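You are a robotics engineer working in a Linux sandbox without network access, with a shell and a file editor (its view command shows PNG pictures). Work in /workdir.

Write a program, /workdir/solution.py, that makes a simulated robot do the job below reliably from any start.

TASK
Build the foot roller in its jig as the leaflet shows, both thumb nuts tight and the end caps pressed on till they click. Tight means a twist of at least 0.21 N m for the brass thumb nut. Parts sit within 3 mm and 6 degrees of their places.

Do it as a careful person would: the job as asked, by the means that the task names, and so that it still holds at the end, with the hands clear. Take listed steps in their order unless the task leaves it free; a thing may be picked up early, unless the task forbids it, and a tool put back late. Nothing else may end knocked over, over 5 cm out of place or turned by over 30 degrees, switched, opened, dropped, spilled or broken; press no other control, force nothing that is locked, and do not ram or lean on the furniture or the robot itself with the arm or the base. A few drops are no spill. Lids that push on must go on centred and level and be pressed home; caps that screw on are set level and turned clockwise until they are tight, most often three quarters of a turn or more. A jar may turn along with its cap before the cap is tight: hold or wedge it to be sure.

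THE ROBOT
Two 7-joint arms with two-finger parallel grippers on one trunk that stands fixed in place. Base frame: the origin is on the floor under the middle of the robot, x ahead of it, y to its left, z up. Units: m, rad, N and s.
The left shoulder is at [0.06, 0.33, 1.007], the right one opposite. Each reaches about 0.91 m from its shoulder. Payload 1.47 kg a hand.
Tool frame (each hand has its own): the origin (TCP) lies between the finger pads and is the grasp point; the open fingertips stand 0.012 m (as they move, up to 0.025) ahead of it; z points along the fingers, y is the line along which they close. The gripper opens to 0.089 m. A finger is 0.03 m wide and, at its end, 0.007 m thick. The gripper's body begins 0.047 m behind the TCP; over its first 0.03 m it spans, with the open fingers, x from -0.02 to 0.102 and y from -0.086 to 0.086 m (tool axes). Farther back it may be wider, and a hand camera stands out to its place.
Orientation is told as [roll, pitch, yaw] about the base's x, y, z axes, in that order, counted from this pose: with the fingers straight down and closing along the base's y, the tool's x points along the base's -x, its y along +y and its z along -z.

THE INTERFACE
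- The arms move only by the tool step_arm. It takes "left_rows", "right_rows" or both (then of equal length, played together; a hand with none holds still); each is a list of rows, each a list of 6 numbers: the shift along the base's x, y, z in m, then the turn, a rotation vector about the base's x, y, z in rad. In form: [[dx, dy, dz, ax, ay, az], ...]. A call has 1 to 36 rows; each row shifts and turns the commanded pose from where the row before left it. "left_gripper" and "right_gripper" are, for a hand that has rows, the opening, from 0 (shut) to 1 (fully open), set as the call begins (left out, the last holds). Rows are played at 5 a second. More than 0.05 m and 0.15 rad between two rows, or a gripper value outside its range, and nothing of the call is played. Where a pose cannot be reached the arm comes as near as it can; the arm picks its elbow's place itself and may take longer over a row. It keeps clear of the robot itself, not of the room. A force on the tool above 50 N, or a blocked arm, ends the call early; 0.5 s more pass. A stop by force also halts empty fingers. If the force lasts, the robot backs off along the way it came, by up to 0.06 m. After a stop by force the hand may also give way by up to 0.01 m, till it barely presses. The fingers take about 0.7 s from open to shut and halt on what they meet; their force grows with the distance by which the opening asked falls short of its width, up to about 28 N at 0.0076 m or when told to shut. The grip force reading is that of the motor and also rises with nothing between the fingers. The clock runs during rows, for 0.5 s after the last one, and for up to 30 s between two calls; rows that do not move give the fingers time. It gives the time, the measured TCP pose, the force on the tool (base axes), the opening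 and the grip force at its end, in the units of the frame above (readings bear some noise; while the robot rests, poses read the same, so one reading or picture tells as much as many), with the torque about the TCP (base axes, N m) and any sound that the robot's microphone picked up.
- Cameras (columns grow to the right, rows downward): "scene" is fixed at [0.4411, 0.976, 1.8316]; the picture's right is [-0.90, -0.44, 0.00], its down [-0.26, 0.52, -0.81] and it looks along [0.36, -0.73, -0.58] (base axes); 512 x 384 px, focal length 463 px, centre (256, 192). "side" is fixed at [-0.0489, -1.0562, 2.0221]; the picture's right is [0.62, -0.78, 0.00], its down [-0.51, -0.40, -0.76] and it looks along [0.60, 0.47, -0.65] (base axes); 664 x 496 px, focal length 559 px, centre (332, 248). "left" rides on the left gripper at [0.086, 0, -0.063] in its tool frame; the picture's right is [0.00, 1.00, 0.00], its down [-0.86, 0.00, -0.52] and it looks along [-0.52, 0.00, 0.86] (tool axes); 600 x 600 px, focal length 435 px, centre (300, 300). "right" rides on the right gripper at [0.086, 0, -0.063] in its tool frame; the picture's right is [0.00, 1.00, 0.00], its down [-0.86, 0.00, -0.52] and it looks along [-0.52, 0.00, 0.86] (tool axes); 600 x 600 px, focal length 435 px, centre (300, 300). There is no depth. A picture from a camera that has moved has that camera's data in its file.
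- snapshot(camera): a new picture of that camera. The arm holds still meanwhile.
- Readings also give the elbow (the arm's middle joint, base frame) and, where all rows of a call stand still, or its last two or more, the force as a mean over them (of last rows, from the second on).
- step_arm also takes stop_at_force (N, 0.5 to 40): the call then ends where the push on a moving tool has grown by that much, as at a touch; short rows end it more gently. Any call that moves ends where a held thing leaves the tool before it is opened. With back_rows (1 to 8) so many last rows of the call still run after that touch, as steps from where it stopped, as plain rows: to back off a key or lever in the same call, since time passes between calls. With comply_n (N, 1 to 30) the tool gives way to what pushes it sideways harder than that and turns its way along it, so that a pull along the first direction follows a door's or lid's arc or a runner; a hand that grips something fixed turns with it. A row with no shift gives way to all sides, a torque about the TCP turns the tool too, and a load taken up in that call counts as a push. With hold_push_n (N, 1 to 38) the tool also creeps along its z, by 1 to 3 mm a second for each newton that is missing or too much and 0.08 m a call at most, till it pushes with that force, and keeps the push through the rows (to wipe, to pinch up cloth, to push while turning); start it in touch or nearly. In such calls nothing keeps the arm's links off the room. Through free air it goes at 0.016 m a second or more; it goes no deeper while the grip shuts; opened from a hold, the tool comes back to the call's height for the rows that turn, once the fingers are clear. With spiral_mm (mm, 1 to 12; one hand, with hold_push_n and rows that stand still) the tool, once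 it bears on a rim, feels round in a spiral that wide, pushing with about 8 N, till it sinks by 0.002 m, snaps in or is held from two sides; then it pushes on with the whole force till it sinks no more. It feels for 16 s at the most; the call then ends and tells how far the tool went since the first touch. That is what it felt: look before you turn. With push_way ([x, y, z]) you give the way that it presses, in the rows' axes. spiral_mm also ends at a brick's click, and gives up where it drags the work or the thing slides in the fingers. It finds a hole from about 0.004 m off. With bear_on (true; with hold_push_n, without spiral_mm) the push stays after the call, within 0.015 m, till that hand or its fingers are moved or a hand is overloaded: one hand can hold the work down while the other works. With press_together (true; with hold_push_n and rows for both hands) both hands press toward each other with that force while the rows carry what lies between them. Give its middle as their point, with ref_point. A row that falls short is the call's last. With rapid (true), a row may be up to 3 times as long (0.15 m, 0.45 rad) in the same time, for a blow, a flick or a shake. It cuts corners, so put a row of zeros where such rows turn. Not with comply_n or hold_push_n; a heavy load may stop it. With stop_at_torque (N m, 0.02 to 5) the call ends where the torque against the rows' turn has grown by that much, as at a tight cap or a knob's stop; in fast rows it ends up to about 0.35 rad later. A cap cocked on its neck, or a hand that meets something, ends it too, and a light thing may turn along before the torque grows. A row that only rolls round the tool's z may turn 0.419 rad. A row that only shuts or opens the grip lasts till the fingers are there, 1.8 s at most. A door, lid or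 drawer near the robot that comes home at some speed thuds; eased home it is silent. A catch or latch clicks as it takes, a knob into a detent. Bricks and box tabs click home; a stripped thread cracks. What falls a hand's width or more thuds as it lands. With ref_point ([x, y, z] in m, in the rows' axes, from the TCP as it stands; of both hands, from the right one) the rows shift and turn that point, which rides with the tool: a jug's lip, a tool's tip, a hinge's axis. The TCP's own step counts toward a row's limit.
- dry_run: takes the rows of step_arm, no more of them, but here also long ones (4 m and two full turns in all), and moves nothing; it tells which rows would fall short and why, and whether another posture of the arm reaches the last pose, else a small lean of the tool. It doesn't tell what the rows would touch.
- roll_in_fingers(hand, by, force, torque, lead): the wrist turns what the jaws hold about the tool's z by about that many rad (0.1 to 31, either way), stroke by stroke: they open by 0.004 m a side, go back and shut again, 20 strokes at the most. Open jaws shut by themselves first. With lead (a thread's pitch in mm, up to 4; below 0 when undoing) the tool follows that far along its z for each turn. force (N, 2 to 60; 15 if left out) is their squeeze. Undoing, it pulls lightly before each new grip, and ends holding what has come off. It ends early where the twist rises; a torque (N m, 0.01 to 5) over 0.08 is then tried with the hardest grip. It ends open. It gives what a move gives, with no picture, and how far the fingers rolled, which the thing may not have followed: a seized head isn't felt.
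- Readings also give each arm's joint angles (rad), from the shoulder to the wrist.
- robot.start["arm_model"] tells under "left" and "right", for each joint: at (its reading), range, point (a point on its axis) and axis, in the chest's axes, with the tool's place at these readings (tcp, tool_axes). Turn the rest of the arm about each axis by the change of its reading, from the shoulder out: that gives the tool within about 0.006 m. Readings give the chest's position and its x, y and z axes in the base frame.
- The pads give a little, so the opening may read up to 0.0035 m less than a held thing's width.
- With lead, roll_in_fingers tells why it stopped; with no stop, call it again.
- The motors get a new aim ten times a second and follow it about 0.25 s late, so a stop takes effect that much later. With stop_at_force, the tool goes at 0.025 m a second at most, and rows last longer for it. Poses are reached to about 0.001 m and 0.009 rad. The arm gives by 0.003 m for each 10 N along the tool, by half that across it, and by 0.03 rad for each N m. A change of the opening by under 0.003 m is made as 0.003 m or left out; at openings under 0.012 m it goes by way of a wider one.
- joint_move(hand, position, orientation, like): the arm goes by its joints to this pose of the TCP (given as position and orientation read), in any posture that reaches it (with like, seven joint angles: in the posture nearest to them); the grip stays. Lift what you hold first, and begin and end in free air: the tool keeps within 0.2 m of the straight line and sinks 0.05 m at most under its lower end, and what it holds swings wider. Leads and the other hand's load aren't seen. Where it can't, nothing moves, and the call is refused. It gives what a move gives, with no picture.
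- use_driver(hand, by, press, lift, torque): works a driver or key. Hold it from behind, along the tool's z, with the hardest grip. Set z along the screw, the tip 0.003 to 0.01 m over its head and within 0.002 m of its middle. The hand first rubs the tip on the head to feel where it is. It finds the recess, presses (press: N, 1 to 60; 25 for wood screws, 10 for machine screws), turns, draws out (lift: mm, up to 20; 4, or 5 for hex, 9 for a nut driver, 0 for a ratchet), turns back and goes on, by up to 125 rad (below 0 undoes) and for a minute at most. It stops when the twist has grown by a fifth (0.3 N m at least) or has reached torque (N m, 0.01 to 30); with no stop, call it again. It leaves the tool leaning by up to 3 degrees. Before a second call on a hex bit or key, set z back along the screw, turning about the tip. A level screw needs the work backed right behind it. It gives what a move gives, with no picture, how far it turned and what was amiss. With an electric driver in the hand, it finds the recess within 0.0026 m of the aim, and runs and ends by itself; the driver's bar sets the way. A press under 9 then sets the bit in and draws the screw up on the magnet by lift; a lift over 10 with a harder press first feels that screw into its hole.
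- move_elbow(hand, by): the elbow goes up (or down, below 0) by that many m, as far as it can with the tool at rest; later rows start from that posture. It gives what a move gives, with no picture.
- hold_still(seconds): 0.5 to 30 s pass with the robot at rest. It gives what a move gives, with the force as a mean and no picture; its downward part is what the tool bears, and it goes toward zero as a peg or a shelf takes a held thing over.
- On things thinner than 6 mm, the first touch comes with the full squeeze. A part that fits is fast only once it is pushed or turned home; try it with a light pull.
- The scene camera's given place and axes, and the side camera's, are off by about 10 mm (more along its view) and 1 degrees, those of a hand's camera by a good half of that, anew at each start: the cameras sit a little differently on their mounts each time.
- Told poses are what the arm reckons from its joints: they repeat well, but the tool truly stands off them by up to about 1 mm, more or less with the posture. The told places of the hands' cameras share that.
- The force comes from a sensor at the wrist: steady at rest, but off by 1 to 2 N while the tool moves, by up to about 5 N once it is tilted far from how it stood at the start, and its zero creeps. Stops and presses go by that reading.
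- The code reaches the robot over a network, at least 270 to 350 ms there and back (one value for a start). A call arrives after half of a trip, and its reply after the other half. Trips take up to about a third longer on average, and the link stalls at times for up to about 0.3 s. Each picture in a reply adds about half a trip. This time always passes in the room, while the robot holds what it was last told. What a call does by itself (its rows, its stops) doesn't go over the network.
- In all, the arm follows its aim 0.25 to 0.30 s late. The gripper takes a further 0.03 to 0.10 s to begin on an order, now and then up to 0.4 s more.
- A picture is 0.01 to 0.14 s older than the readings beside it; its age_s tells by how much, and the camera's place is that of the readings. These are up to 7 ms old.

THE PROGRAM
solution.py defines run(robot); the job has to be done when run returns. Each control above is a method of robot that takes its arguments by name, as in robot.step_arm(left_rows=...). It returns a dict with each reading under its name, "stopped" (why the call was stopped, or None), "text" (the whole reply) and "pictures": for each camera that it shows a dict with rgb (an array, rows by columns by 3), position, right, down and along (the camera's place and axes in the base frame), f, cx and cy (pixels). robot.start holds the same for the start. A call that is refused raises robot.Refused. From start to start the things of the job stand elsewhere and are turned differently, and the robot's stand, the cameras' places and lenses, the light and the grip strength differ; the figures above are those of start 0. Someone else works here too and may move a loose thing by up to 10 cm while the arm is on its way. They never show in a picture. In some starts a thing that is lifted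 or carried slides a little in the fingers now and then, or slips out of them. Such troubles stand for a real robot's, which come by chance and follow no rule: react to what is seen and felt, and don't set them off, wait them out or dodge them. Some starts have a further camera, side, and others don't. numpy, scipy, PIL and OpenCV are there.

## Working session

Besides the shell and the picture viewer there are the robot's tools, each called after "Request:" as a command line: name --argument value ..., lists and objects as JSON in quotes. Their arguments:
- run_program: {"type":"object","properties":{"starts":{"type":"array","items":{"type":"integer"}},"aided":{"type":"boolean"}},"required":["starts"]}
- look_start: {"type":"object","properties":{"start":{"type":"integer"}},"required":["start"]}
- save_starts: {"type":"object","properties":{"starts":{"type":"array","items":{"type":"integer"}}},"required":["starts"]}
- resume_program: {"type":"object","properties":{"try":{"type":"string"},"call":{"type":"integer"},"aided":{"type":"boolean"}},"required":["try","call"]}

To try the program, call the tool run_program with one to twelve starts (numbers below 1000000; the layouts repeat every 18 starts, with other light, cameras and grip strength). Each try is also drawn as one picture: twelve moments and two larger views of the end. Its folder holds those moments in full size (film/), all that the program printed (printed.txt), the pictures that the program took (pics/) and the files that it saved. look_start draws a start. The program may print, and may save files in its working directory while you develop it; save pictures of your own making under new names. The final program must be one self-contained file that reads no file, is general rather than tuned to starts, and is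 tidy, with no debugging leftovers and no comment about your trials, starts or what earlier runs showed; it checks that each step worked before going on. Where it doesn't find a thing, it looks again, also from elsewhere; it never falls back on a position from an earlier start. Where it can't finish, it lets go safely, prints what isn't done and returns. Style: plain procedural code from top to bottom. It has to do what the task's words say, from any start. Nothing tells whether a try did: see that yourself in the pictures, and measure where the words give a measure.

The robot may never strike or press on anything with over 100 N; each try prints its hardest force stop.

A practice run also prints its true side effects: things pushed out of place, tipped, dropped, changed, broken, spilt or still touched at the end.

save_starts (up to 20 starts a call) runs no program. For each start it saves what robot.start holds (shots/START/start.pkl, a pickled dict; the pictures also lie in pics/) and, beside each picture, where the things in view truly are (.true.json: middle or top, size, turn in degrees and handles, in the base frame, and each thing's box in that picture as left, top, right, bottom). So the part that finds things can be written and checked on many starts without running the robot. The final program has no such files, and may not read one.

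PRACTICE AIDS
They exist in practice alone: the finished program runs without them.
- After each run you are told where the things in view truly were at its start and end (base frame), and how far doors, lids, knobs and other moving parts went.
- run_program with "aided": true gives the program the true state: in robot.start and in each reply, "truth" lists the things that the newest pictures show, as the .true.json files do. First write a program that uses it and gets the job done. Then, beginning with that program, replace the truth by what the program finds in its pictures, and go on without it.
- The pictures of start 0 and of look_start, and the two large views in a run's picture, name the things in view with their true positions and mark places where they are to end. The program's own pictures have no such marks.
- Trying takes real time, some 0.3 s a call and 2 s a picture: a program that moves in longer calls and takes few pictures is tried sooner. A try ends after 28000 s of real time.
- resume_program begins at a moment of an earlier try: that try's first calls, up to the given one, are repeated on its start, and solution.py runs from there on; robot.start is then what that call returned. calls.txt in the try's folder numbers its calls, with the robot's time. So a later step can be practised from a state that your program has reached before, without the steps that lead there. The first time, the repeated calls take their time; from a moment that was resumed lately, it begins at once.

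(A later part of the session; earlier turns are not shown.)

```bash
cd /workdir && cat src/h_job.py
```

```text
# ---------------------------------------------------------------- looking round

def survey_pictures(hand, shift):
    set_opening(hand, FULL_OPENING)
    pictures = []
    for y in SURVEY_Y[hand]:
        travel(hand, pose(np.add([0.57, y, 1.08], shift), lean(0, CAMERA_PITCH)))
        pictures.append(take_picture(hand))
    return pictures


def first_survey():
    """Calibrates both hand cameras, finds the jig and its rods, and maps what lies on the table."""
    views = []
    for shift in SURVEY_SHIFTS:
        qualities = []
        for hand in SURVEY_Y:
            pictures = survey_pictures(hand, shift)
            mount, table, quality = calibrate(pictures)
            if quality > state[hand]["quality"]:
                state[hand].update(mount=mount, lookup=material_lookup(table), quality=quality)
            views += [(hand, picture) for picture in pictures]
            qualities.append(state[hand]["quality"])
        jigs = [jig for hand, picture in views if (jig := find_jig(make_view(hand, picture, FULL_OPENING))) is not None]
        if jigs and min(qualities) > 0.5 and find_rods(jigs[-1]):
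            break
    else:
        raise RuntimeError("the jig was not found")
    fill(state["plate"], jig_solids()[0], 1)
    views = [make_view(hand, picture, FULL_OPENING) for hand, picture in views]
    for view in views:
        extend_maps(view)
    for view in views:
        update_loose_parts(view)


def find_rods(rough_jig):
    """Measures the bare frame from close by. Returns whether its rods were seen."""
    hand = "right"
    for back in (0.09, 0.12):
        travel(hand, pose(rough_jig[:3, 3] + [-back, 0, VIEW_Z], lean(0, CAMERA_PITCH)))
        if measure_rods(look(hand), range(4), rough_jig, 0.022):
            state["bare jig"] = state["jig"]
            return True
    return False


def search(kind, wanted):
    """Looks over the table from more places till that many loose parts of a kind are known."""
    for shift in SURVEY_SHIFTS:
        for hand in SURVEY_Y:
            if len(loose_parts(kind)) < wanted:
                for picture in survey_pictures(hand, shift):
                    update_loose_parts(make_view(hand, picture, FULL_OPENING))
    return len(loose_parts(kind)) >= wanted


def search_plate():
    """Looks straight down on the front of the jig's plate. Returns the rough pose of a cap there, or None."""
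    hand = "right"
    set_opening(hand, FULL_OPENING)
    travel(hand, pose(state["jig"][:3, 3] + [-0.11, 0, VIEW_Z], lean(0, CAMERA_PITCH)))
    return find_cap_on_plate(look(hand))


def loose_parts(kind, near=np.eye(4)):
    """The poses of the loose parts of a kind, the nearest to a place first."""
    return sorted((frame for other, frame in state["loose"] if other == kind),
                  key=lambda frame: np.linalg.norm(frame[:2, 3] - near[:2, 3]))


def forget(frame):
    state["loose"] = [entry for entry in state["loose"] if entry[1] is not frame]


def level_spread(kind, frame):
    """How a part that rests on something may differ from a guess."""
    return np.array([0.003, 0.003, 1e-5, 1e-5, 1e-5, 0.03 if kind == "bar" else 1e-5 + 0.1 * np.hypot(*frame[:2, 2])])


def fit_roller(kind, rough, views):
    """The pose of a roller that may stand, lean or lie, and how well it fits two views."""
    place = np.r_[rough[:2, 3], TRAY_Z + SIZE[kind][1] - 0.003]
    postures = [np.eye(3)] + [turn(UP * k * np.pi / 6) @ turn([0, np.pi / 2, 0]) for k in range(6)]
    fits = [measure(kind, pose(place, axes), views, np.repeat([0.004, 0.15], 3)) for axes in postures]
    frame, score = max(fits, key=lambda fit: fit[1] + 0.06 * abs(fit[0][2, 2]))
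    axis = frame[:3, 2]
    if 0.14 < abs(axis[2]) < np.cos(0.14):
        return frame, score
    flat_axis = unit(axis * (UP if abs(axis[2]) > 0.5 else 1 - UP))
    flat = resting(kind, frame[:3, 3], Rotation.align_vectors([flat_axis], [axis])[0].as_matrix() @ frame[:3, :3])
    if frame[2, 3] > flat[2, 3] + 0.0065:  # It rests on something else.
        flat = at_height(flat, frame[2, 3])
    return measure(kind, flat, views, level_spread(kind, flat), reach=0.004)[0], score


def fit_resting(kind, rough, views, axes):
    """The pose of a part that rests with about these axes, as the mean over two views, and how well it fits."""
    guess = resting(kind, rough[:3, 3], axes)
    (one, other), scores = zip(*(measure(kind, guess, [view], level_spread(kind, guess)) for view in views))
    total = sum(scores)
    for frame, view in zip((one, other), views):
        total += 0 if kind == "bar" else bore_evidence(kind, frame, view)
        total += sheen_evidence(frame, view) if kind == "cap" else 0
    return pose((one[:3, 3] + other[:3, 3]) / 2, turn(rotation_between(one, other) / 2) @ one[:3, :3]), total / 2


def fit_loose_part(kind, rough, views):
    """The pose of a loose part, and how well it fits two views."""
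    if kind in ROLLERS:
        return fit_roller(kind, rough, views)
    if kind == "bar":
        postures = [turn(UP * angle) @ rough[:3, :3] for angle in (0, np.pi)]
    else:
        postures = [np.eye(3), UPSIDE_DOWN[:3, :3]]
        postures += [turn(UP * k * np.pi / 6) @ turn([0, tilt, 0]) for tilt in LYING_TILTS[kind] for k in range(12)]
    fits = [fit_resting(kind, rough, views, axes) for axes in postures]
    return max(fits, key=lambda fit: fit[1] + 0.04 * fit[0][2, 2] ** 3)


def examine(kind, rough, goal, back, swerve):
    """Looks at a loose part from two sides, at a small one from closer by. Returns its pose, or None."""
    plan = plan_move(kind, rough, goal)
    hand = plan[0] if plan else "left" if rough[1, 3] > 0 else "right"
    heading = bearing(hand, rough[:3, 3]) + swerve
    z, aside = (CLOSE_VIEW_Z, 0.06) if kind in LYING_TILTS else (VIEW_Z, 0.1)
    views = []
    for side in (1, -1):
        place = np.r_[rough[:2, 3], z] + turn(UP * heading) @ [-back, side * aside, 0]
        viewpoint = pose(np.maximum(place, [0.4, -1, 0]), lean(heading, CAMERA_PITCH))
        room = headroom(hand_points("cap", 0.07), viewpoint[None], height_maps()[1])[0]
        travel(hand, shifted(viewpoint, UP * max(0.02 - room, 0)))
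        views.append(look(hand))
        update_loose_parts(views[-1])
    nearby = [frame for frame in loose_parts(kind, rough) if np.linalg.norm(frame[:2, 3] - rough[:2, 3]) < 0.04]
    spotted = (nearby + [rough])[0]
    forget(spotted)
    frame, score = fit_loose_part(kind, spotted, views)
    if score < (0.4 if nearby else 0.7):
        return None
    state["loose"].append((kind, frame))
    return frame


def is_in_place(hand, kind, rod, z):
    """Looks from the front whether the near half of a part's top shows at its seat."""
    radius, half_height = SIZE[kind]
    middle = seat(kind, rod, z)[:3, 3]
    top = middle + np.vstack([ring(share * radius, rise * half_height)[11:26]
                              for share, rise in ((0.6, 1), (0.75, 1), (0.9, 0.7))])
    for back in (0.17, 0.21):
        travel(hand, pose(np.r_[middle[:2], VIEW_Z] - [back, 0, 0], lean(0, 0.8)))
        view = look(hand)
        if sample(made_of(view["material"], *MADE_OF[kind]).astype(float), pixels_of(view, top)).mean() > 0.6:
            return True
    return False


# ---------------------------------------------------------------- picking and placing

def close_on(hand, stations, opening, kind=None):
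    """Feels its way down through some poses and shuts the fingers at the last.

    Returns whether they hold something there, and if a kind is given, something of that width.
    """
    if glide(hand, at_height(stations[0], aim(hand)[2, 3] - 0.002)):
        follow(hand, lines(aim(hand), stations, 0.004), stop_at_force=5)
    if is_at(hand, stations[-1], 0.003):
        set_opening(hand, 0)
        if holds(hand) and (kind is None or spans(hand, kind)):
            return True
        set_opening(hand, opening)
    state[hand]["failed"].append(stations[-1])
    return False


def pick_up(hand, kind, frame, held):
    """Grips a loose part and notes its pose in the tool frame. Returns False with an empty hand."""
    opening = 2 * SIZE[kind][0] + PICK_SPARE
    target = best_pose(hand, kind, frame, held, height_maps(frame), PICK_SPARE)
    set_opening(hand, opening)
    if not travel(hand, shifted(target, 0.05 * UP)):
        return False
    seen, score = measure(kind, frame, [look(hand)], level_spread(kind, frame))
    if score < 0.4 or np.linalg.norm(seen[:3, 3] - frame[:3, 3]) > 0.006:
        return False
    if not close_on(hand, [seen @ np.linalg.inv(frame) @ target], opening, kind):
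        return False
    gripped = at_height(tool(hand) @ held, seen[2, 3])
    if abs(seen[2, 2]) > 0.85:  # A lying part shows end on, which tells little.
        gripped, _ = measure(kind, gripped, [look(hand)], level_spread(kind, seen), reach=0.006)
    forget(frame)
    state["held"] = np.linalg.inv(tool(hand)) @ gripped
    return True


def let_go(hand):
    """Lowers what the hand holds till it touches, and opens the fingers."""
    lower(hand, TABLE_Z, 0.002, 3)
    set_opening(hand, read(hand, "width") + PLACE_SPARE)


def lay_down(hand, kind, *preferred):
    """Sets the held part down gently, at a preferred place or another free one."""
    heights = height_maps()
    places = [*preferred, *resting_places(kind, heights)]
    for frame in places + [shifted(frame, 0.012 * UP) for frame in places]:
        target = best_pose(hand, kind, frame, state["held"], heights, PLACE_SPARE)
        if target is not None and carry(hand, kind, shifted(target, 0.02 * UP), [target]):
            let_go(hand)
            state["loose"].append((kind, tool(hand) @ state["held"]))
        if not holds(hand):
            return
    raise RuntimeError(f"there is no place to lay the {NAMES[kind]} down")


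def move_into_open(kind, frame):
    """Tries to pinch a part that gives no proper grip where it lies, and to lay it on the free table."""
    plan = plan_pinch(kind, frame, 5) or plan_pinch(kind, frame, 0)
    if plan is None:
        return
    hand, target, spare = plan
    opening, drawn_back = 2 * SIZE[kind][0] + spare, shifted(target, -0.02 * target[:3, 2])
    set_opening(hand, opening)
    if travel(hand, raised(drawn_back, BAR_TOP_Z + 0.03)) and close_on(hand, [drawn_back, target], opening):
        forget(frame)
        state["held"] = np.linalg.inv(target) @ resting(kind, frame[:3, 3], np.eye(3))
    if is_at(hand, target, 0.02):
        glide(hand, drawn_back)
    if holds(hand):
        lay_down(hand, kind)


def inspect(hand, kind, target):
    """Measures the rods and the held part from beside the place where it goes. Returns success."""
    ahead = unit(np.cross(UP, target[:3, 1]))
    if kind == "bar":
        beside = raised(target, max(TIP_Z) + 0.05)
        camera = beside @ pose(CAMERA_AT, CAMERA_AXES)
        centre = camera[:3, 3] + camera[:3, 2] * (max(TIP_Z) - camera[2, 3]) / camera[2, 2]
        beside = shifted(beside, ahead * ((state["jig"][:3, 3] - centre) @ ahead - 0.02) - [0.065, 0, 0])
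    else:
        beside = shifted(raised(target, max(TIP_Z) + 0.03), -0.08 * ahead)
    if not carry(hand, kind, beside, [at_height(target, beside[2, 3]), target]):
        return False
    view = look(hand)
    if view["camera"][2, 2] < -0.6:
        measure_rods(view, bare_rods(), state["bare jig"], 0.004)
    expected, axes = tool(hand) @ state["held"], tool(hand)[:3, :3]
    _, score_if_still = measure(kind, expected, [view], np.full(6, 1e-6), axes, 0.0025)
    if score_if_still < 0.7 and kind != "cap":  # Too little of a cap shows to tell how it has slid.
        slid, score = measure(kind, expected, [view], np.array([0.003, 1e-5, 0.003, 1e-5, 0.05, 1e-5]), axes)
        slide = slid[:3, 3] - expected[:3, 3]
        if score > max(score_if_still + 0.15, 0.45) and np.linalg.norm(slide) < SIZE[kind][0] and slide[2] < 0.003:
            state["held"] = np.linalg.inv(tool(hand)) @ slid
            return True
    return score_if_still > 0.35


def bare_rods():
    covered = [rod for kind, rod, _ in state["built"] if kind in ("nut", "cap")]
    return [rod for rod in range(4) if rod not in covered]


def feel_down(hand, kind, target, offsets):
    """Lowers the held part along its rod, trying again a little aside where it catches.

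    A roller that jams well on its rod is let loose for a moment, to straighten itself.
    Returns whether the part went down there, in the fingers or out of them.
    """
    over_tip = shifted(target, UP * (max(TIP_Z) + 0.01 - (RELEASE_Z[kind] - SIZE[kind][1])))
    deepest = target[2, 3] - (0.003 if kind in ROLLERS else 0.008)
    if not (glide(hand, at_height(target, aim(hand)[2, 3]), over_tip) or travel(hand, over_tip)):
        return False
    for offset in offsets:
        if any(offset):
            free = aim(hand)[2, 3] + 0.003
            glide(hand, at_height(aim(hand), free), at_height(shifted(target, offset), free))
        if holds(hand):
            lower(hand, deepest, 0.002 if kind in ROLLERS else 0.0015, 7 if kind == "bar" else 4)
        short = tool(hand)[2, 3] - target[2, 3]
        if not holds(hand) or -0.0065 < short < 0.0025 and is_at(hand, shifted(target, short * UP)):
            return True
    if kind in ROLLERS and short < 0.018:
        for spare in (PLACE_SPARE, -PLACE_SPARE):
            set_opening(hand, 2 * SIZE[kind][0] + spare)
    glide(hand, at_height(aim(hand), over_tip[2, 3]))
    return not holds(hand)


def put_on(hand, kind, rod, z):
    """Puts the held part on its rod and lets go. Returns whether it did."""
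    heights = height_maps()
    target = best_pose(hand, kind, seat(kind, rod, RELEASE_Z[kind]), state["held"], heights, PLACE_SPARE)
    for offsets in (SEARCH_OFFSETS[:7], SEARCH_OFFSETS):
        if target is None or not inspect(hand, kind, target):
            return False
        target = best_pose(hand, kind, seat(kind, rod, RELEASE_Z[kind]), state["held"], heights, PLACE_SPARE, target)
        if target is not None and feel_down(hand, kind, target, offsets):
            break
    else:
        return False
    if kind in ROLLERS and holds(hand):
        deeper = np.array(line(aim(hand), shifted(target, UP * (z - RELEASE_Z[kind])), 0.002))
        free = np.cumprod(np.isfinite(crowding(kind, deeper, heights, PLACE_SPARE))).sum()
        if free > 2:
            lower(hand, deeper[free - 2, 2, 3], 0.004, 4)
    set_opening(hand, 2 * SIZE[kind][0] + PLACE_SPARE)
    return True


def bring(kind, rod, z, attempt):
    """One go at getting a part of a kind onto a rod. Returns the hand that put it there, or None."""
    goal = seat(kind, rod, RELEASE_Z[kind])
    choices = loose_parts(kind, goal)
    frame = examine(kind, choices[attempt // 3 % len(choices)], goal, *VIEWPOINTS[attempt % 3])
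    if frame is None:
        return None
    plan = plan_move(kind, frame, goal)
    if plan is None:
        if attempt % 3 and kind != "bar":
            move_into_open(kind, frame)
        return None
    hand, held, resting_place = plan
    if not pick_up(hand, kind, frame, held):
        return None
    if resting_place is None and put_on(hand, kind, rod, z):
        return hand
    if holds(hand):
        lay_down(hand, kind, frame if resting_place is None else resting_place)
    return None


# ---------------------------------------------------------------- nuts and caps

def working_pose(hand, point, contact, swing):
    """The easiest leaning pose with a point of the hand (tool frame) at a place, free to swing about it."""
    options = [pose(point, lean(bearing(hand, point) + aside, tilt)) @ pose(-np.array(contact))
               for tilt in (0.55, 0.66, 0.8) for aside in (0, 0.2, -0.2)]
    costs = [max(strain(hand, swung(option, point, angle)) for angle in (-swing, swing)) + 20 * (1 + option[2, 2])
             for option in options]
    if not np.isfinite(min(costs)):
        raise RuntimeError("a rod is out of reach")
    return options[np.argmin(costs)]


def swing_to(hand, middle, axis, angle, **options):
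    """Swings the hand about a nut to an angle from the middle of its stroke. Returns whether it was stopped."""
    start = rotation_between(middle, aim(hand))[2]
    angles = np.linspace(start, angle, int(abs(angle - start) / 0.145) + 2)[1:]
    return follow(hand, [swung(middle, axis, between) for between in angles], **options)


def torque_about(hand, axis):
    return (read(hand, "wrist_torque") + np.cross(tool(hand)[:3, 3] - axis, read(hand, "force")))[2]


def resting_torque(hand, axis):
    torques = []
    for _ in range(6):
        follow(hand, [aim(hand)])
        torques.append(torque_about(hand, axis))
    return np.mean(torques)


def final_twist(hand, axis):
    """Turns the nut on in small steps. Returns the greatest torque that it bore.

    The sensor's zero drifts as the hand turns, so it is read with open fingers before and after.
    """
    zero = resting_torque(hand, axis)
    set_opening(hand, 0)
    torques = [zero] * 3
    while len(torques) < 45 and np.mean(torques[-3:]) < zero + WANTED_TORQUE:
        follow(hand, [swung(aim(hand), axis, -0.025)])
        torques.append(torque_about(hand, axis))
    set_opening(hand, NUT_OPENING)
    zeros = np.linspace(zero, resting_torque(hand, axis), len(torques))
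    return np.convolve(torques - zeros, np.full(3, 1 / 3), "valid").max()


def tighten(hand, rod):
    """Turns a nut clockwise, stroke by stroke, till it is tight. Returns False if it is not on its rod."""
    axis = seat("nut", rod, BAR_TOP_Z + 0.0015)[:3, 3]
    middle = working_pose(hand, axis, [-0.0147, 0, fingertip_z(2 * SIZE["nut"][0])], STROKE)
    end = swung(middle, axis, -STROKE)
    if travel(hand, shifted(end, 0.03 * UP)):
        lower(hand, end[2, 3], 0.003, 5)
    if not is_at(hand, end, 0.003):
        return False
    turned, drifts, allowed, resists = 0, [], 0.15, False
    for _ in range(40):
        zero_at_end = read(hand, "wrist_torque")[2]
        swing_to(hand, middle, axis, STROKE)
        if not resists:
            drifts.append(zero_at_end - read(hand, "wrist_torque")[2])
        elif final_twist(hand, axis) > LEAST_TORQUE:
            break
        else:
            allowed = min(allowed + 0.04, 0.27)
            turned += STROKE - rotation_between(middle, tool(hand))[2]
            swing_to(hand, middle, axis, STROKE)
        set_opening(hand, 0)
        if not spans(hand, "nut"):
            set_opening(hand, NUT_OPENING)
            return False
        drift = float(np.clip(np.mean(drifts), 0, 0.15))
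        stopped = swing_to(hand, middle, axis, -STROKE, stop_at_torque=allowed + drift)
        turned += STROKE - rotation_between(middle, tool(hand))[2]
        loaded = torque_about(hand, axis)
        set_opening(hand, NUT_OPENING)
        resists = stopped or loaded - torque_about(hand, axis) > 0.12
    else:
        raise RuntimeError("a thumb nut does not get tight")
    if turned < 25:
        raise RuntimeError("a thumb nut jams before it reaches the bar")
    return True


def press_cap(hand, rod):
    """Presses a cap straight down with the shut fingertips till it clicks. Returns False if it is not on its rod."""
    top = seat("cap", rod, RELEASE_Z["cap"] + SIZE["cap"][1])[:3, 3]
    target = working_pose(hand, top, [-0.0135, 0, fingertip_z(0)], 0)
    go_upright(hand, raised(aim(hand), CLEAR_Z))
    set_opening(hand, 0)
    for _ in range(3):
        if not travel(hand, shifted(target, 0.01 * UP)):
            raise RuntimeError("an end cap is out of reach")
        unloaded, force = read(hand, "force"), np.zeros(3)
        lower(hand, target[2, 3] - 0.01, 0.0015, 3)
        if abs(tool(hand)[2, 3] - target[2, 3]) > 0.0045:
            return False
        for _ in range(35):
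            if state["clicks"] or force[2] > 41:
                break
            follow(hand, [shifted(aim(hand), np.r_[0.0001 * force[:2], -0.0018])])
            force = read(hand, "force") - unloaded
        glide(hand, at_height(aim(hand), target[2, 3]), shifted(target, 0.01 * UP))
        if state["clicks"]:
            return True
    raise RuntimeError("an end cap does not click")


# ---------------------------------------------------------------- the job

def round_up(kind):
    """Finds all the parts of a kind that are not built in yet. Returns success."""
    wanted = KIT[kind] - sum(other == kind for other, _, _ in state["built"])
    for _ in range(4):
        if search(kind, wanted) or kind != "cap" or (frame := search_plate()) is None:
            break
        move_into_open(kind, frame)
    return len(loose_parts(kind)) >= wanted


def build_in(kind, rod, z):
    """Gets a part onto its rod, fixes it there if it is a nut or a cap, and makes sure of it."""
    for hand in SIDE:
        state[hand]["failed"] = []
    for attempt in range(12):
        if not round_up(kind) and not loose_parts(kind):
            raise RuntimeError(f"no loose {NAMES[kind]} is found")
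        state["clicks"] = 0
        hand = bring(kind, rod, z, attempt)
        if hand is None:
            continue
        if kind == "nut":
            is_done = tighten(hand, rod)
        elif kind == "cap":
            is_done = press_cap(hand, rod)
        else:
            is_done = is_in_place(hand, kind, rod, z)
        if is_done:
            state["built"].append((kind, rod, z))
            return
        if not round_up(kind):
            raise RuntimeError(f"the {NAMES[kind]} does not sit in its place")
    raise RuntimeError(f"the {NAMES[kind]} cannot be put on")


def build():
    first_survey()
    for level, layer in enumerate(LAYERS):
        for rod, kind in enumerate(layer):
            build_in(kind, rod, BASE_Z + (2 * level + 1) * SIZE[kind][1])
        state["to do"].pop(0)
    for kind, rod in (("bar", 0), ("nut", 0), ("nut", 3), ("cap", 1), ("cap", 2)):
        build_in(kind, rod, RELEASE_Z[kind])
        state["to do"].pop(0)


def run(robot):
    state.clear()
    state.update({"robot": robot, "reading": dict(robot.start), "clicks": 0, "loose": [], "built": []})
    state.update({name: np.zeros(MAP_SHAPE, np.uint8) for name in ("table", "tray", "plate", "leaflet")})
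    for hand in SIDE:
        tcp = apply(np.linalg.inv(told_camera(robot.start["pictures"][hand])), read(hand, "position"))
        state[hand] = {"aim": tool(hand), "tool from camera": pose(tcp, CAMERA_AXES.T), "failed": [], "quality": -1}
    state["to do"] = ["first layer of rollers", "second layer of rollers", "third layer of rollers", "side bar",
                      "left thumb nut", "right thumb nut", "left end cap", "right end cap"]
    try:
        build()
        print("The foot roller is built.")
    except (RuntimeError, robot.Refused) as trouble:
        print(f"Stopped because {trouble}. Not done: {', '.join(state['to do'])}.")
    for hand in SIDE:
        if holds(hand):
            let_go(hand)
    for hand in SIDE:
        park(hand)
```

```bash
cd /workdir && cat src/a_base.py src/b_cam.py src/c_col.py src/d_see.py
```

```text
"""Builds the foot roller: three layers of rollers, the side bar, two thumb nuts, two end caps.

Each part is found and measured with the hand cameras, picked up, measured again in the hand,
put in its place under force control and checked there. Units: m, rad, N; base frame unless noted.
"""
from itertools import product

import cv2
import numpy as np
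from scipy.ndimage import gaussian_filter1d, map_coordinates, maximum_filter1d
from scipy.optimize import least_squares
from scipy.spatial import cKDTree
from scipy.spatial.transform import Rotation

# ---------------------------------------------------------------- the robot and the kit

UP = np.array([0.0, 0.0, 1.0])
SIDE = {"left": 1, "right": -1}
TOOL_DOWN = np.diag([-1.0, 1.0, -1.0])
UPSIDE_DOWN = np.diag([1.0, -1.0, -1.0, 1.0])
FULL_OPENING = 0.089
CAMERA_AT = np.array([0.086, 0.0, -0.063])
CAMERA_PITCH = 0.5435
CAMERA_AXES = np.array([[0, -np.cos(CAMERA_PITCH), -np.sin(CAMERA_PITCH)],
                        [1, 0, 0],
                        [0, -np.sin(CAMERA_PITCH), np.cos(CAMERA_PITCH)]])

TABLE_Z, TRAY_Z, PLATE_Z, BLOCK_Z, BASE_Z, SHOULDER_Z, BAR_TOP_Z = 0.740, 0.749, 0.752, 0.763, 0.768, 0.885, 0.901
VIEW_Z, CLOSE_VIEW_Z, CLEAR_Z = 0.995, 0.85, 0.965
ROD_OFFSETS = (0.069, 0.023, -0.023, -0.069)
TIP_Z = (0.913, 0.9105, 0.9105, 0.913)
TIP_RADII = (0.0021, 0.00195, 0.00195, 0.0021)
# The jig's plate, its three pairs of blocks and the base, in the jig's axes: from x, to x, half the width, top.
JIG_BOXES = ((-0.131, 0.131, 0.052, PLATE_Z), (-0.082, -0.056, 0.039, BLOCK_Z), (0.056, 0.082, 0.039, BLOCK_Z),
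             (-0.121, 0.121, 0.013, BLOCK_Z), (-0.109, 0.109, 0.0265, BASE_Z))
ROLLERS = ("ribbed", "studded", "jade")
LAYERS = (("ribbed", "studded", "studded", "ribbed"),
          ("studded", "jade", "jade", "studded"),
          ("ribbed", "studded", "studded", "ribbed"))
KIT = {"ribbed": 4, "studded": 6, "jade": 2, "bar": 1, "nut": 2, "cap": 2}
NAMES = {"ribbed": "ribbed roller", "studded": "studded roller", "jade": "jade roller",
         "bar": "side bar", "nut": "thumb nut", "cap": "end cap"}

# Half the width and half the height of each part, and the materials that it may look like.
SIZE = {"bar": (0.025, 0.008), "ribbed": (0.02, 0.019), "studded": (0.02, 0.019), "jade": (0.02, 0.019),
        "nut": (0.014, 0.0095), "cap": (0.009, 0.008)}
MADE_OF = {"bar": ["ribbed"], "ribbed": ["ribbed"], "studded": ["studded"], "jade": ["jade"],
           "nut": ["brass", "ribbed"], "cap": ["black", "studded"]}
HALF_WIDTH_SEEN = {"bar": (0.02, 0.033), "ribbed": (0.0165, 0.026), "studded": (0.015, 0.026), "jade": (0.015, 0.026),
                   "nut": (0.008, 0.0165), "cap": (0.006, 0.0125)}
# Outlines: (radius, height) of the round parts; (end, corner radius) and (inset, height) of the bar.
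PROFILE = {"ribbed": [(0.018, -0.019), (0.0197, -0.0165), (0.0197, 0.0165), (0.018, 0.019)],
           "studded": [(0.0175, -0.019), (0.0193, -0.015), (0.0193, 0.015), (0.0175, 0.019)],
           "jade": [(0.0194 - 17 * z ** 2, z) for z in np.linspace(-0.019, 0.019, 9)],
           "nut": [(0.0085, -0.0095), (0.0137, -0.003), (0.0137, 0.008), (0.0125, 0.0095)],
           "cap": [(0.0087, -0.008), (0.0087, 0.004), (0.0063, 0.008)]}
HOLE = {"ribbed": (0.0055, 0.0165), "studded": (0.0055, 0.0165), "jade": (0.0055, 0.0165), "bar": (0.0035, 0.008)}
BAR_CORNERS = ((1, 0.012), (-1, 0.02))
BAR_EDGE = ((0.003, -0.008), (0, -0.006), (0, 0.006), (0.003, 0.008))
# The tilts from upright at which a small part can come to rest on its side.
LYING_TILTS = {"nut": (0.8, np.pi / 2), "cap": (np.pi / 2, 2.22)}
LONGEST_STRETCH = 0.638
PICK_SPARE, PLACE_SPARE = 0.016, 0.008
RESTING_OFFSETS = ((-0.125, 0), (-0.165, 0), (-0.125, 0.06), (-0.125, -0.06), (-0.165, 0.06), (-0.165, -0.06))
# Height of a part's middle when it is let go on its rod.
RELEASE_Z = {"ribbed": 0.895, "studded": 0.895, "jade": 0.895, "bar": 0.893, "nut": 0.916, "cap": 0.910}
SEARCH_OFFSETS = [(0, 0, 0)] + [(radius * np.cos(angle), radius * np.sin(angle), 0)
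                                for radius, first in ((0.0012, 0), (0.0022, 30))
                                for angle in np.radians(np.add([180, 120, 240, 60, 300, 0], first))]
SURVEY_Y = {"right": (-0.55, -0.35, -0.15), "left": (0.35, 0.15, -0.02)}
SURVEY_SHIFTS = ((0, 0, 0), (-0.1, 0.04, 0.03), (0.06, -0.05, 0.0))
# How far back from a part the hand stands to look at it, and how far it turns aside.
VIEWPOINTS = ((0.09, 0), (0.12, 0.3), (0.06, -0.3))
NUT_OPENING, STROKE, WANTED_TORQUE, LEAST_TORQUE = 0.036, 0.785, 0.28, 0.24
MAP_CORNER, MAP_SHAPE = np.array([0.25, -0.9]), (850, 1700)

state = {}


# ---------------------------------------------------------------- geometry

def turn(vector):
    return Rotation.from_rotvec(vector).as_matrix()


def pose(position, axes=np.eye(3)):
    result = np.eye(4)
    result[:3, :3], result[:3, 3] = axes, position
    return result


def shifted(frame, by):
    return pose(frame[:3, 3] + by, frame[:3, :3])


def at_height(frame, z):
    return shifted(frame, UP * (z - frame[2, 3]))


def apply(frame, points):
    return points @ frame[:3, :3].T + frame[:3, 3]


def rotation_between(start, end):
    return Rotation.from_matrix(end[:3, :3] @ start[:3, :3].T).as_rotvec()


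def swung(frame, about, angle):
    """A pose turned about the upright through a point."""
    return pose(about) @ pose(np.zeros(3), turn(UP * angle)) @ pose(-about) @ frame


def unit(vectors):
    return vectors / np.linalg.norm(vectors, axis=-1, keepdims=True)


def lean(heading, tilt):
    """Tool axes with the fingers tilted from straight down toward a heading, camera on that side."""
    return Rotation.from_euler("ZYZ", [heading, -tilt, np.pi]).as_matrix() @ TOOL_DOWN


def ring(radius, z, count=36):
    angles = np.linspace(0, 2 * np.pi, count, endpoint=False)
    return np.c_[radius * np.cos(angles), radius * np.sin(angles), np.full(count, z)]


def robust_step(gaps, values, tolerance):
    """Improves values (each expected within about 1 of zero) so that the gaps close; outliers count little."""
    now = gaps(values) / tolerance
    slopes = np.stack([(gaps(values + 0.01 * axis) / tolerance - now) / 0.01 for axis in np.eye(len(values))], 1)
    step = np.zeros(len(values))
    for _ in range(6):
        weighted = slopes.T / (1 + (now + slopes @ step) ** 2)
        step = -np.linalg.solve(weighted @ slopes + 0.1 * np.eye(len(values)), weighted @ now + 0.1 * values)
    return values + step


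def fingertip_z(opening):
    """How far the fingertips stand ahead of the TCP; the fingers swing on 55 mm links."""
    return np.sqrt(0.055 ** 2 - (opening / 2 - 0.009) ** 2) - 0.0299


# ---------------------------------------------------------------- hand cameras

def told_camera(picture):
    return pose(picture["position"], np.c_[picture["right"], picture["down"], picture["along"]])


def project(camera, focal, points):
    seen = (points - camera[:3, 3]) @ camera[:3, :3]
    return seen[..., :2] / np.maximum(seen[..., 2:], 1e-3) * focal + 299.5


def pixels_of(view, points):
    return project(view["camera"], view["focal"], points)


def sample(image, pixels):
    return map_coordinates(image, [pixels[..., 1], pixels[..., 0]], order=1, mode="nearest")


def steps_along(image, pixels, normals, reach):
    """Offsets along each normal, and how steeply the image rises there."""
    offsets = np.arange(-reach - 3, reach + 3.1, 0.5)
    profiles = sample(image, pixels[:, None] + offsets[:, None] * normals[:, None])
    return offsets[6:-6], 2 * gaussian_filter1d(profiles, 2, axis=1, order=1)[:, 6:-6]


def peaks(offsets, scores):
    """Where each row of scores is highest, to a fraction of a step, and how high."""
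    best = np.clip(scores.argmax(1), 1, len(offsets) - 2)
    before, top, after = (scores[np.arange(len(scores)), best + k] for k in (-1, 0, 1))
    fraction = np.clip(0.5 * (before - after) / np.minimum(before - 2 * top + after, -1e-9), -1, 1)
    return offsets[best] + 0.5 * fraction, top


def finger_outline():
    """Points on the outline of the open fingers, and a step along it from each (tool frame)."""
    lines = [((0.0157, 0.0035, -0.0027), (0.0157, 0.0065, -0.0027), 8),
             ((0.0157, 0.0068, -0.004), (0.0157, 0.0068, -0.015), 16),
             ((0.0074, 0.0140, -0.023), (0.0074, 0.0140, -0.034), 16),
             ((-0.011, 0, -0.0015), (0.011, 0, -0.0015), 24),
             ((-0.0147, 0, -0.030), (-0.0147, 0, -0.007), 24)]
    points = np.vstack([np.linspace(a, b, n) for a, b, n in lines])
    points += [0, FULL_OPENING / 2, fingertip_z(FULL_OPENING)]
    steps = np.vstack([np.tile(unit(np.subtract(b, a)), (n, 1)) for a, b, n in lines]) * 1e-4
    return np.vstack([points, points * [1, -1, 1]]), np.vstack([steps, steps * [-1, 1, -1]])


def calibrate(pictures):
    """From pictures of the table past the open fingers: the camera's true mount and the table's colour."""
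    colours = np.vstack([p["rgb"][::4, ::4].reshape(-1, 3) for p in pictures]).astype(float)
    greenness = (2 * colours[:, 1] - colours[:, 0] - colours[:, 2]) / (colours.sum(1) + 150)
    low, high = np.percentile(greenness, [60, 92])
    table = np.median(colours[(greenness >= low) & (greenness <= high)], axis=0)

    grey = np.percentile([p["rgb"].mean(2) for p in pictures], 65, axis=0) / table.mean()
    grey, focal = np.minimum(grey, 0.8), pictures[0]["f"]
    points, steps = finger_outline()

    def mount(error):
        return pose(CAMERA_AT + CAMERA_AXES @ error[:3], CAMERA_AXES @ turn(error[3:6]))

    def outline(error):
        pixels = project(mount(error), focal, points)
        along = unit(project(mount(error), focal, points + steps) - pixels)
        return pixels, along[:, ::-1] * [1, -1]

    def contrast(error):
        pixels, normals = outline(error)
        return np.mean(sample(grey, pixels + 5 * normals) - sample(grey, pixels - 5 * normals))

    lateral = np.arange(-0.012, 0.0121, 0.0015)
    error = max((np.array([x, y, z, 0, 0, 0, 0.3]) for x in lateral for y in lateral
                 for z in np.arange(-0.024, 0.025, 0.004)), key=contrast)
    for reach in (10, 6, 3, 2, 2):
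        pixels, normals = outline(error)
        offsets, strength = peaks(*steps_along(grey, pixels, normals, reach))
        edges = pixels + offsets[:, None] * normals
        good = (strength > 0.03) & (pixels.min(1) > 6) & (pixels.max(1) < 593)

        def misfit(trial):
            apart = ((project(mount(trial), focal, points) - edges) * normals).sum(1) + trial[6]
            return np.r_[apart[good], trial[3:6] / 0.004, trial[6] / 0.5]

        error = least_squares(misfit, error, loss="soft_l1", f_scale=reach / 10, x_scale="jac").x
    return mount(error), table, np.mean(np.abs(misfit(error)) < 0.7) * good.mean()


# Shades of each material, dark to bright, as multiples of the table's colour.
PALETTE = {
    "table": [(0.45, 0.47, 0.45), (1.0, 1.0, 1.0), (1.16, 1.16, 1.17)],
    "white": [(0.85, 0.72, 0.78), (1.17, 0.99, 1.08), (1.93, 1.6, 1.8)],
    "black": [(0.03, 0.03, 0.03), (0.17, 0.14, 0.18), (0.43, 0.38, 0.45), (0.72, 0.62, 0.72)],
    "ribbed": [(0.8, 0.53, 0.34), (1.26, 0.88, 0.73), (1.51, 1.1, 0.96), (1.96, 1.44, 1.31), (2.0, 1.55, 1.52),
               (1.22, 0.93, 0.89)],
    "studded": [(0.22, 0.12, 0.03), (0.4, 0.21, 0.08), (0.54, 0.32, 0.22), (0.73, 0.48, 0.45), (1.08, 0.76, 0.74)],
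    "jade": [(0.08, 0.26, 0.13), (0.4, 0.68, 0.51), (0.71, 1.03, 0.86), (1.1, 1.38, 1.26)],
    "brass": [(0.61, 0.4, 0.06), (0.77, 0.51, 0.12), (1.07, 0.73, 0.31), (1.47, 1.04, 0.66), (2.1, 1.43, 0.85)],
}
MATERIALS = list(PALETTE)


def material_lookup(table):
    """For each colour, in steps of four grey levels, the material that it is nearest to."""
    def tone(rgb):
        logs = np.log(rgb + 15)
        return np.c_[logs[:, 0] - logs[:, 1], logs[:, 2] - logs[:, 1], 0.25 * logs[:, 1]]

    lines = [np.vstack([np.linspace(a, b, 30) for a, b in zip(line, line[1:])]) for line in PALETTE.values()]
    labels = np.repeat(np.arange(len(lines), dtype=np.uint8), [len(line) for line in lines])
    shades = np.minimum(np.vstack(lines) * table, 255)
    distinct = (labels == MATERIALS.index("white")) | (shades.min(1) < 215)
    colours = np.indices((64, 64, 64)).reshape(3, -1).T * 4 + 1.5
    return labels[distinct][cKDTree(tone(shades[distinct])).query(tone(colours))[1]].reshape(64, 64, 64)


def hand_boxes(opening):
    """One half (y >= 0) of the hand as boxes in the tool frame: low corners, high corners."""
    pad, tip = opening / 2, fingertip_z(opening)
    boxes = np.array([[(-0.0150, pad, tip - 0.038), (0.0160, pad + 0.007, tip)],
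                      [(-0.0085, pad, tip - 0.040), (0.0085, pad + 0.014, tip - 0.018)],
                      [(-0.0130, pad - 0.006, -0.047), (0.0130, pad + 0.034, tip - 0.036)],
                      [(-0.0200, 0, -0.080), (0.0400, 0.080, -0.047)],
                      [(0, 0, -0.120), (0.1100, 0.050, -0.047)],
                      [(-0.0450, 0, -0.300), (0.0450, 0.050, -0.075)]])
    return boxes[:, 0], boxes[:, 1]


def corners(low, high):
    """The eight corners of each box."""
    return np.where(np.indices((2, 2, 2)).reshape(3, -1).T, high[:, None], low[:, None])


def make_view(hand, picture, opening):
    """A picture with its true camera pose and each pixel's material (-1 where a finger hides it)."""
    mount, lookup = state[hand]["mount"], state[hand]["lookup"]
    smooth = cv2.GaussianBlur(picture["rgb"], (0, 0), 0.8)
    material = lookup[tuple(np.moveaxis(smooth // 4, 2, 0))].astype(np.int8)
    for box in corners(*hand_boxes(opening))[:3]:
        for side in (1, -1):
            pixels = project(mount, picture["f"], box * [1, side, 1])
            cv2.fillConvexPoly(material, cv2.convexHull(np.round(pixels).astype(np.int32)), -1)
    contrast = np.sqrt(sum((slope ** 2).sum(2) for slope in np.gradient(smooth.astype(np.float32), axis=(0, 1))))
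    return {"camera": told_camera(picture) @ state[hand]["tool from camera"] @ mount, "focal": picture["f"],
            "material": material, "contrast": contrast, "light": np.log(smooth.mean(2) + 20)}


def made_of(material, *names):
    return np.isin(material, [MATERIALS.index(name) for name in names]).astype(np.uint8)


def disc(radius):
    return cv2.getStructuringElement(cv2.MORPH_ELLIPSE, (2 * radius + 1, 2 * radius + 1))


# ---------------------------------------------------------------- finding things on the table

def plan_view(view, z):
    """The view's materials laid out on a level plane, a millimetre to a cell (-1 where unseen)."""
    camera, focal = view["camera"], view["focal"]
    cell_to_ray = np.c_[[0, 0.001, 0], [0.001, 0, 0], np.r_[MAP_CORNER, z] - camera[:3, 3]]
    lens = np.array([[focal, 0, 299.5], [0, focal, 299.5], [0, 0, 1]])
    return cv2.warpPerspective(view["material"].astype(np.int16), lens @ camera[:3, :3].T @ cell_to_ray,
                               MAP_SHAPE[::-1], flags=cv2.INTER_NEAREST | cv2.WARP_INVERSE_MAP, borderValue=-1)


def patches(mask, least=1, most=np.inf):
    """The places (x, y) of the cells of each connected patch of a map."""
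    _, labels, boxes, _ = cv2.connectedComponentsWithStats(mask.astype(np.uint8))
    return [MAP_CORNER + 0.001 * (np.argwhere(labels[top:top + rows, left:left + columns] == k) + [top, left])
            for k, (left, top, columns, rows, area) in enumerate(boxes) if k and least <= area <= most]


def cell(places):
    """Index of the map cells at these places."""
    index = np.round((np.asarray(places)[..., :2] - MAP_CORNER) * 1000).astype(int)
    return tuple(np.moveaxis(np.clip(index, 0, np.array(MAP_SHAPE) - 1), -1, 0))


def fill(grid, places, value):
    """Sets the cells of a map within the hull of these places."""
    cv2.fillConvexPoly(grid, cv2.convexHull(np.stack(cell(places)[::-1], 1).astype(np.int32)), value)


def middle_and_extent(places):
    """A patch's middle, length, width and the heading of its length."""
    middle, (length, width), degrees = cv2.minAreaRect(places.astype(np.float32))
    return np.array(middle), max(length, width), min(length, width), np.radians(degrees + 90 * (width > length))


def find_jig(view):
    """Rough pose of the wooden base on the dark plate, or None."""
    plan = plan_view(view, BASE_Z)
    wood = cv2.morphologyEx(made_of(plan, "ribbed"), cv2.MORPH_OPEN, disc(2))
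    for places in patches(cv2.morphologyEx(wood, cv2.MORPH_CLOSE, disc(6)), 6000):
        middle, length, width, heading = middle_and_extent(places)
        jig = pose(np.r_[middle, 0], turn(UP * (heading % np.pi)))
        border = [[x, y, 0] for x in np.linspace(-0.1, 0.1, 21) for y in (-0.042, 0.042)]
        if 0.19 < length < 0.26 and width < 0.08 and made_of(plan, "black")[cell(apply(jig, border))].mean() > 0.4:
            return jig
    return None


def extend_maps(view):
    """Notes what the view shows of the table, the trays and the leaflet that stands behind the jig."""
    plan = plan_view(view, TRAY_Z)
    green = patches(cv2.erode(made_of(plan, "table"), disc(5)), 8000)
    if green:
        fill(state["table"], np.vstack(green + patches(state["table"])), 1)
    for places in patches(cv2.morphologyEx(made_of(plan, "white"), cv2.MORPH_OPEN, disc(2)), 800):
        if state["table"][cell(places)].any() and places[:, 0].max() > state["jig"][0, 3] + 0.17:
            fill(state["leaflet"], places, 1)
        elif state["table"][cell(places)].mean() > 0.5:
            fill(state["tray"], places, 1)


def jig_solids():
    """Corner points of the jig's plate, its blocks, the base, the rods and each part that is built in."""
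    starts, ends, halves, tops = np.transpose(JIG_BOXES)
    boxes = corners(np.c_[starts, -halves, np.full_like(tops, TABLE_Z)], np.c_[ends, halves, tops])
    rods = [np.vstack([ring(radius, BASE_Z), ring(radius, top)]) + [x, 0, 0]
            for x, tip in zip(ROD_OFFSETS, TIP_Z) for radius, top in ((0.0045, SHOULDER_Z), (0.003, tip))]
    built = [apply(seat(*entry), outer_points(entry[0])) for entry in state["built"]]
    return [apply(at_height(state["jig"], 0), points) for points in list(boxes) + rods] + built


def seat(kind, rod, z):
    """The pose of a part on a rod (the bar: on all of them) with its middle at that height."""
    return state["jig"] @ pose([0 if kind == "bar" else ROD_OFFSETS[rod], 0, z])


def masked(view, solids):
    """The view with the material -2 wherever these solids show."""
    material = view["material"].copy()
    for points in solids:
        pixels = np.clip(pixels_of(view, points), -9999, 9999)
        cv2.fillConvexPoly(material, cv2.convexHull(pixels.astype(np.int32)), -2)
    return dict(view, material=material)


def distance_inside(mask):
    return cv2.distanceTransform(mask.astype(np.uint8), cv2.DIST_L2, 5) / 1000


def find_parts(view):
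    """Loose parts in a view as (kind, rough pose). A black cap cannot be told from the jig's plate."""
    wanted = state["table"] & ~cv2.dilate(state["leaflet"], disc(5))
    found = []
    for kind, (radius, half_height) in SIZE.items():
        plan = plan_view(masked(view, jig_solids()[0 if kind == "cap" else 4:]), TRAY_Z + 1.15 * half_height)
        margin = distance_inside((plan >= 0) | (plan == -2) & (kind in ROLLERS or state["plate"]))
        mask = cv2.morphologyEx(made_of(plan, *MADE_OF[kind]), cv2.MORPH_OPEN, disc(1))
        mask = cv2.morphologyEx(mask, cv2.MORPH_CLOSE, disc(8 if kind == "bar" else 3))
        for hole in patches(1 - mask, most=300):
            mask[cell(hole)] = 1
        depth, ground = distance_inside(mask), made_of(plan, "table", "white") | state["plate"]
        least, most = HALF_WIDTH_SEEN[kind]
        for core in patches(depth > 0.75 * least, 4, 9000):
            middle, length, _, heading = middle_and_extent(core)
            if ((0.16 < length < 0.22 if kind == "bar" else length < 2.2 * radius)
                    and least < depth[cell(core)].max() < most and wanted[cell(middle)]
                    and margin[cell(core)].min() > 0.75 * least + 0.004
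                    and ground[cell(middle + ring(1.5 * radius, 0)[:, :2])].mean() > 0.3
                    and all(np.linalg.norm(middle - other[:2, 3]) > 0.02 for _, other in found)):
                found.append((kind, pose(np.r_[middle, TRAY_Z + half_height], turn(UP * heading))))
    return found


def find_cap_on_plate(view):
    """Rough pose of a cap that shows as a dark spot on the front of the jig's plate, or None."""
    spots = np.mgrid[-0.14:0.14:0.001, 0.015:0.06:0.001, 0:1][..., 0].transpose(1, 2, 0)
    spots = apply(at_height(state["jig"], PLATE_Z + SIZE["cap"][1]), spots)
    pixels = pixels_of(view, spots)
    light = sample(view["light"], pixels)
    black = sample(made_of(masked(view, jig_solids()[1:])["material"], *MADE_OF["cap"]).astype(float), pixels)
    around = gaussian_filter1d(light * black, 25, axis=0) / (gaussian_filter1d(black, 25, axis=0) + 1e-9)
    darkness = cv2.filter2D((around - light) * black, -1, disc(10) / disc(10).sum(), borderType=cv2.BORDER_CONSTANT)
    darkest = spots[np.unravel_index(darkness.argmax(), darkness.shape)]
    return resting("cap", darkest, np.eye(3)) if darkness.max() > 0.1 else None


def update_loose_parts(view):
    """Brings the list of loose parts up to date with what a view shows."""
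    found = find_parts(view)
    margin = distance_inside(plan_view(masked(view, jig_solids()), TRAY_Z + 0.01) >= 0)
    for kind, frame in state["loose"]:
        hidden = margin[cell(apply(frame, outer_points(kind)))].min() < 0.022
        if hidden and all(np.linalg.norm(frame[:2, 3] - other[:2, 3]) > 0.022 for _, other in found):
            found.append((kind, frame))
    state["loose"] = found
```

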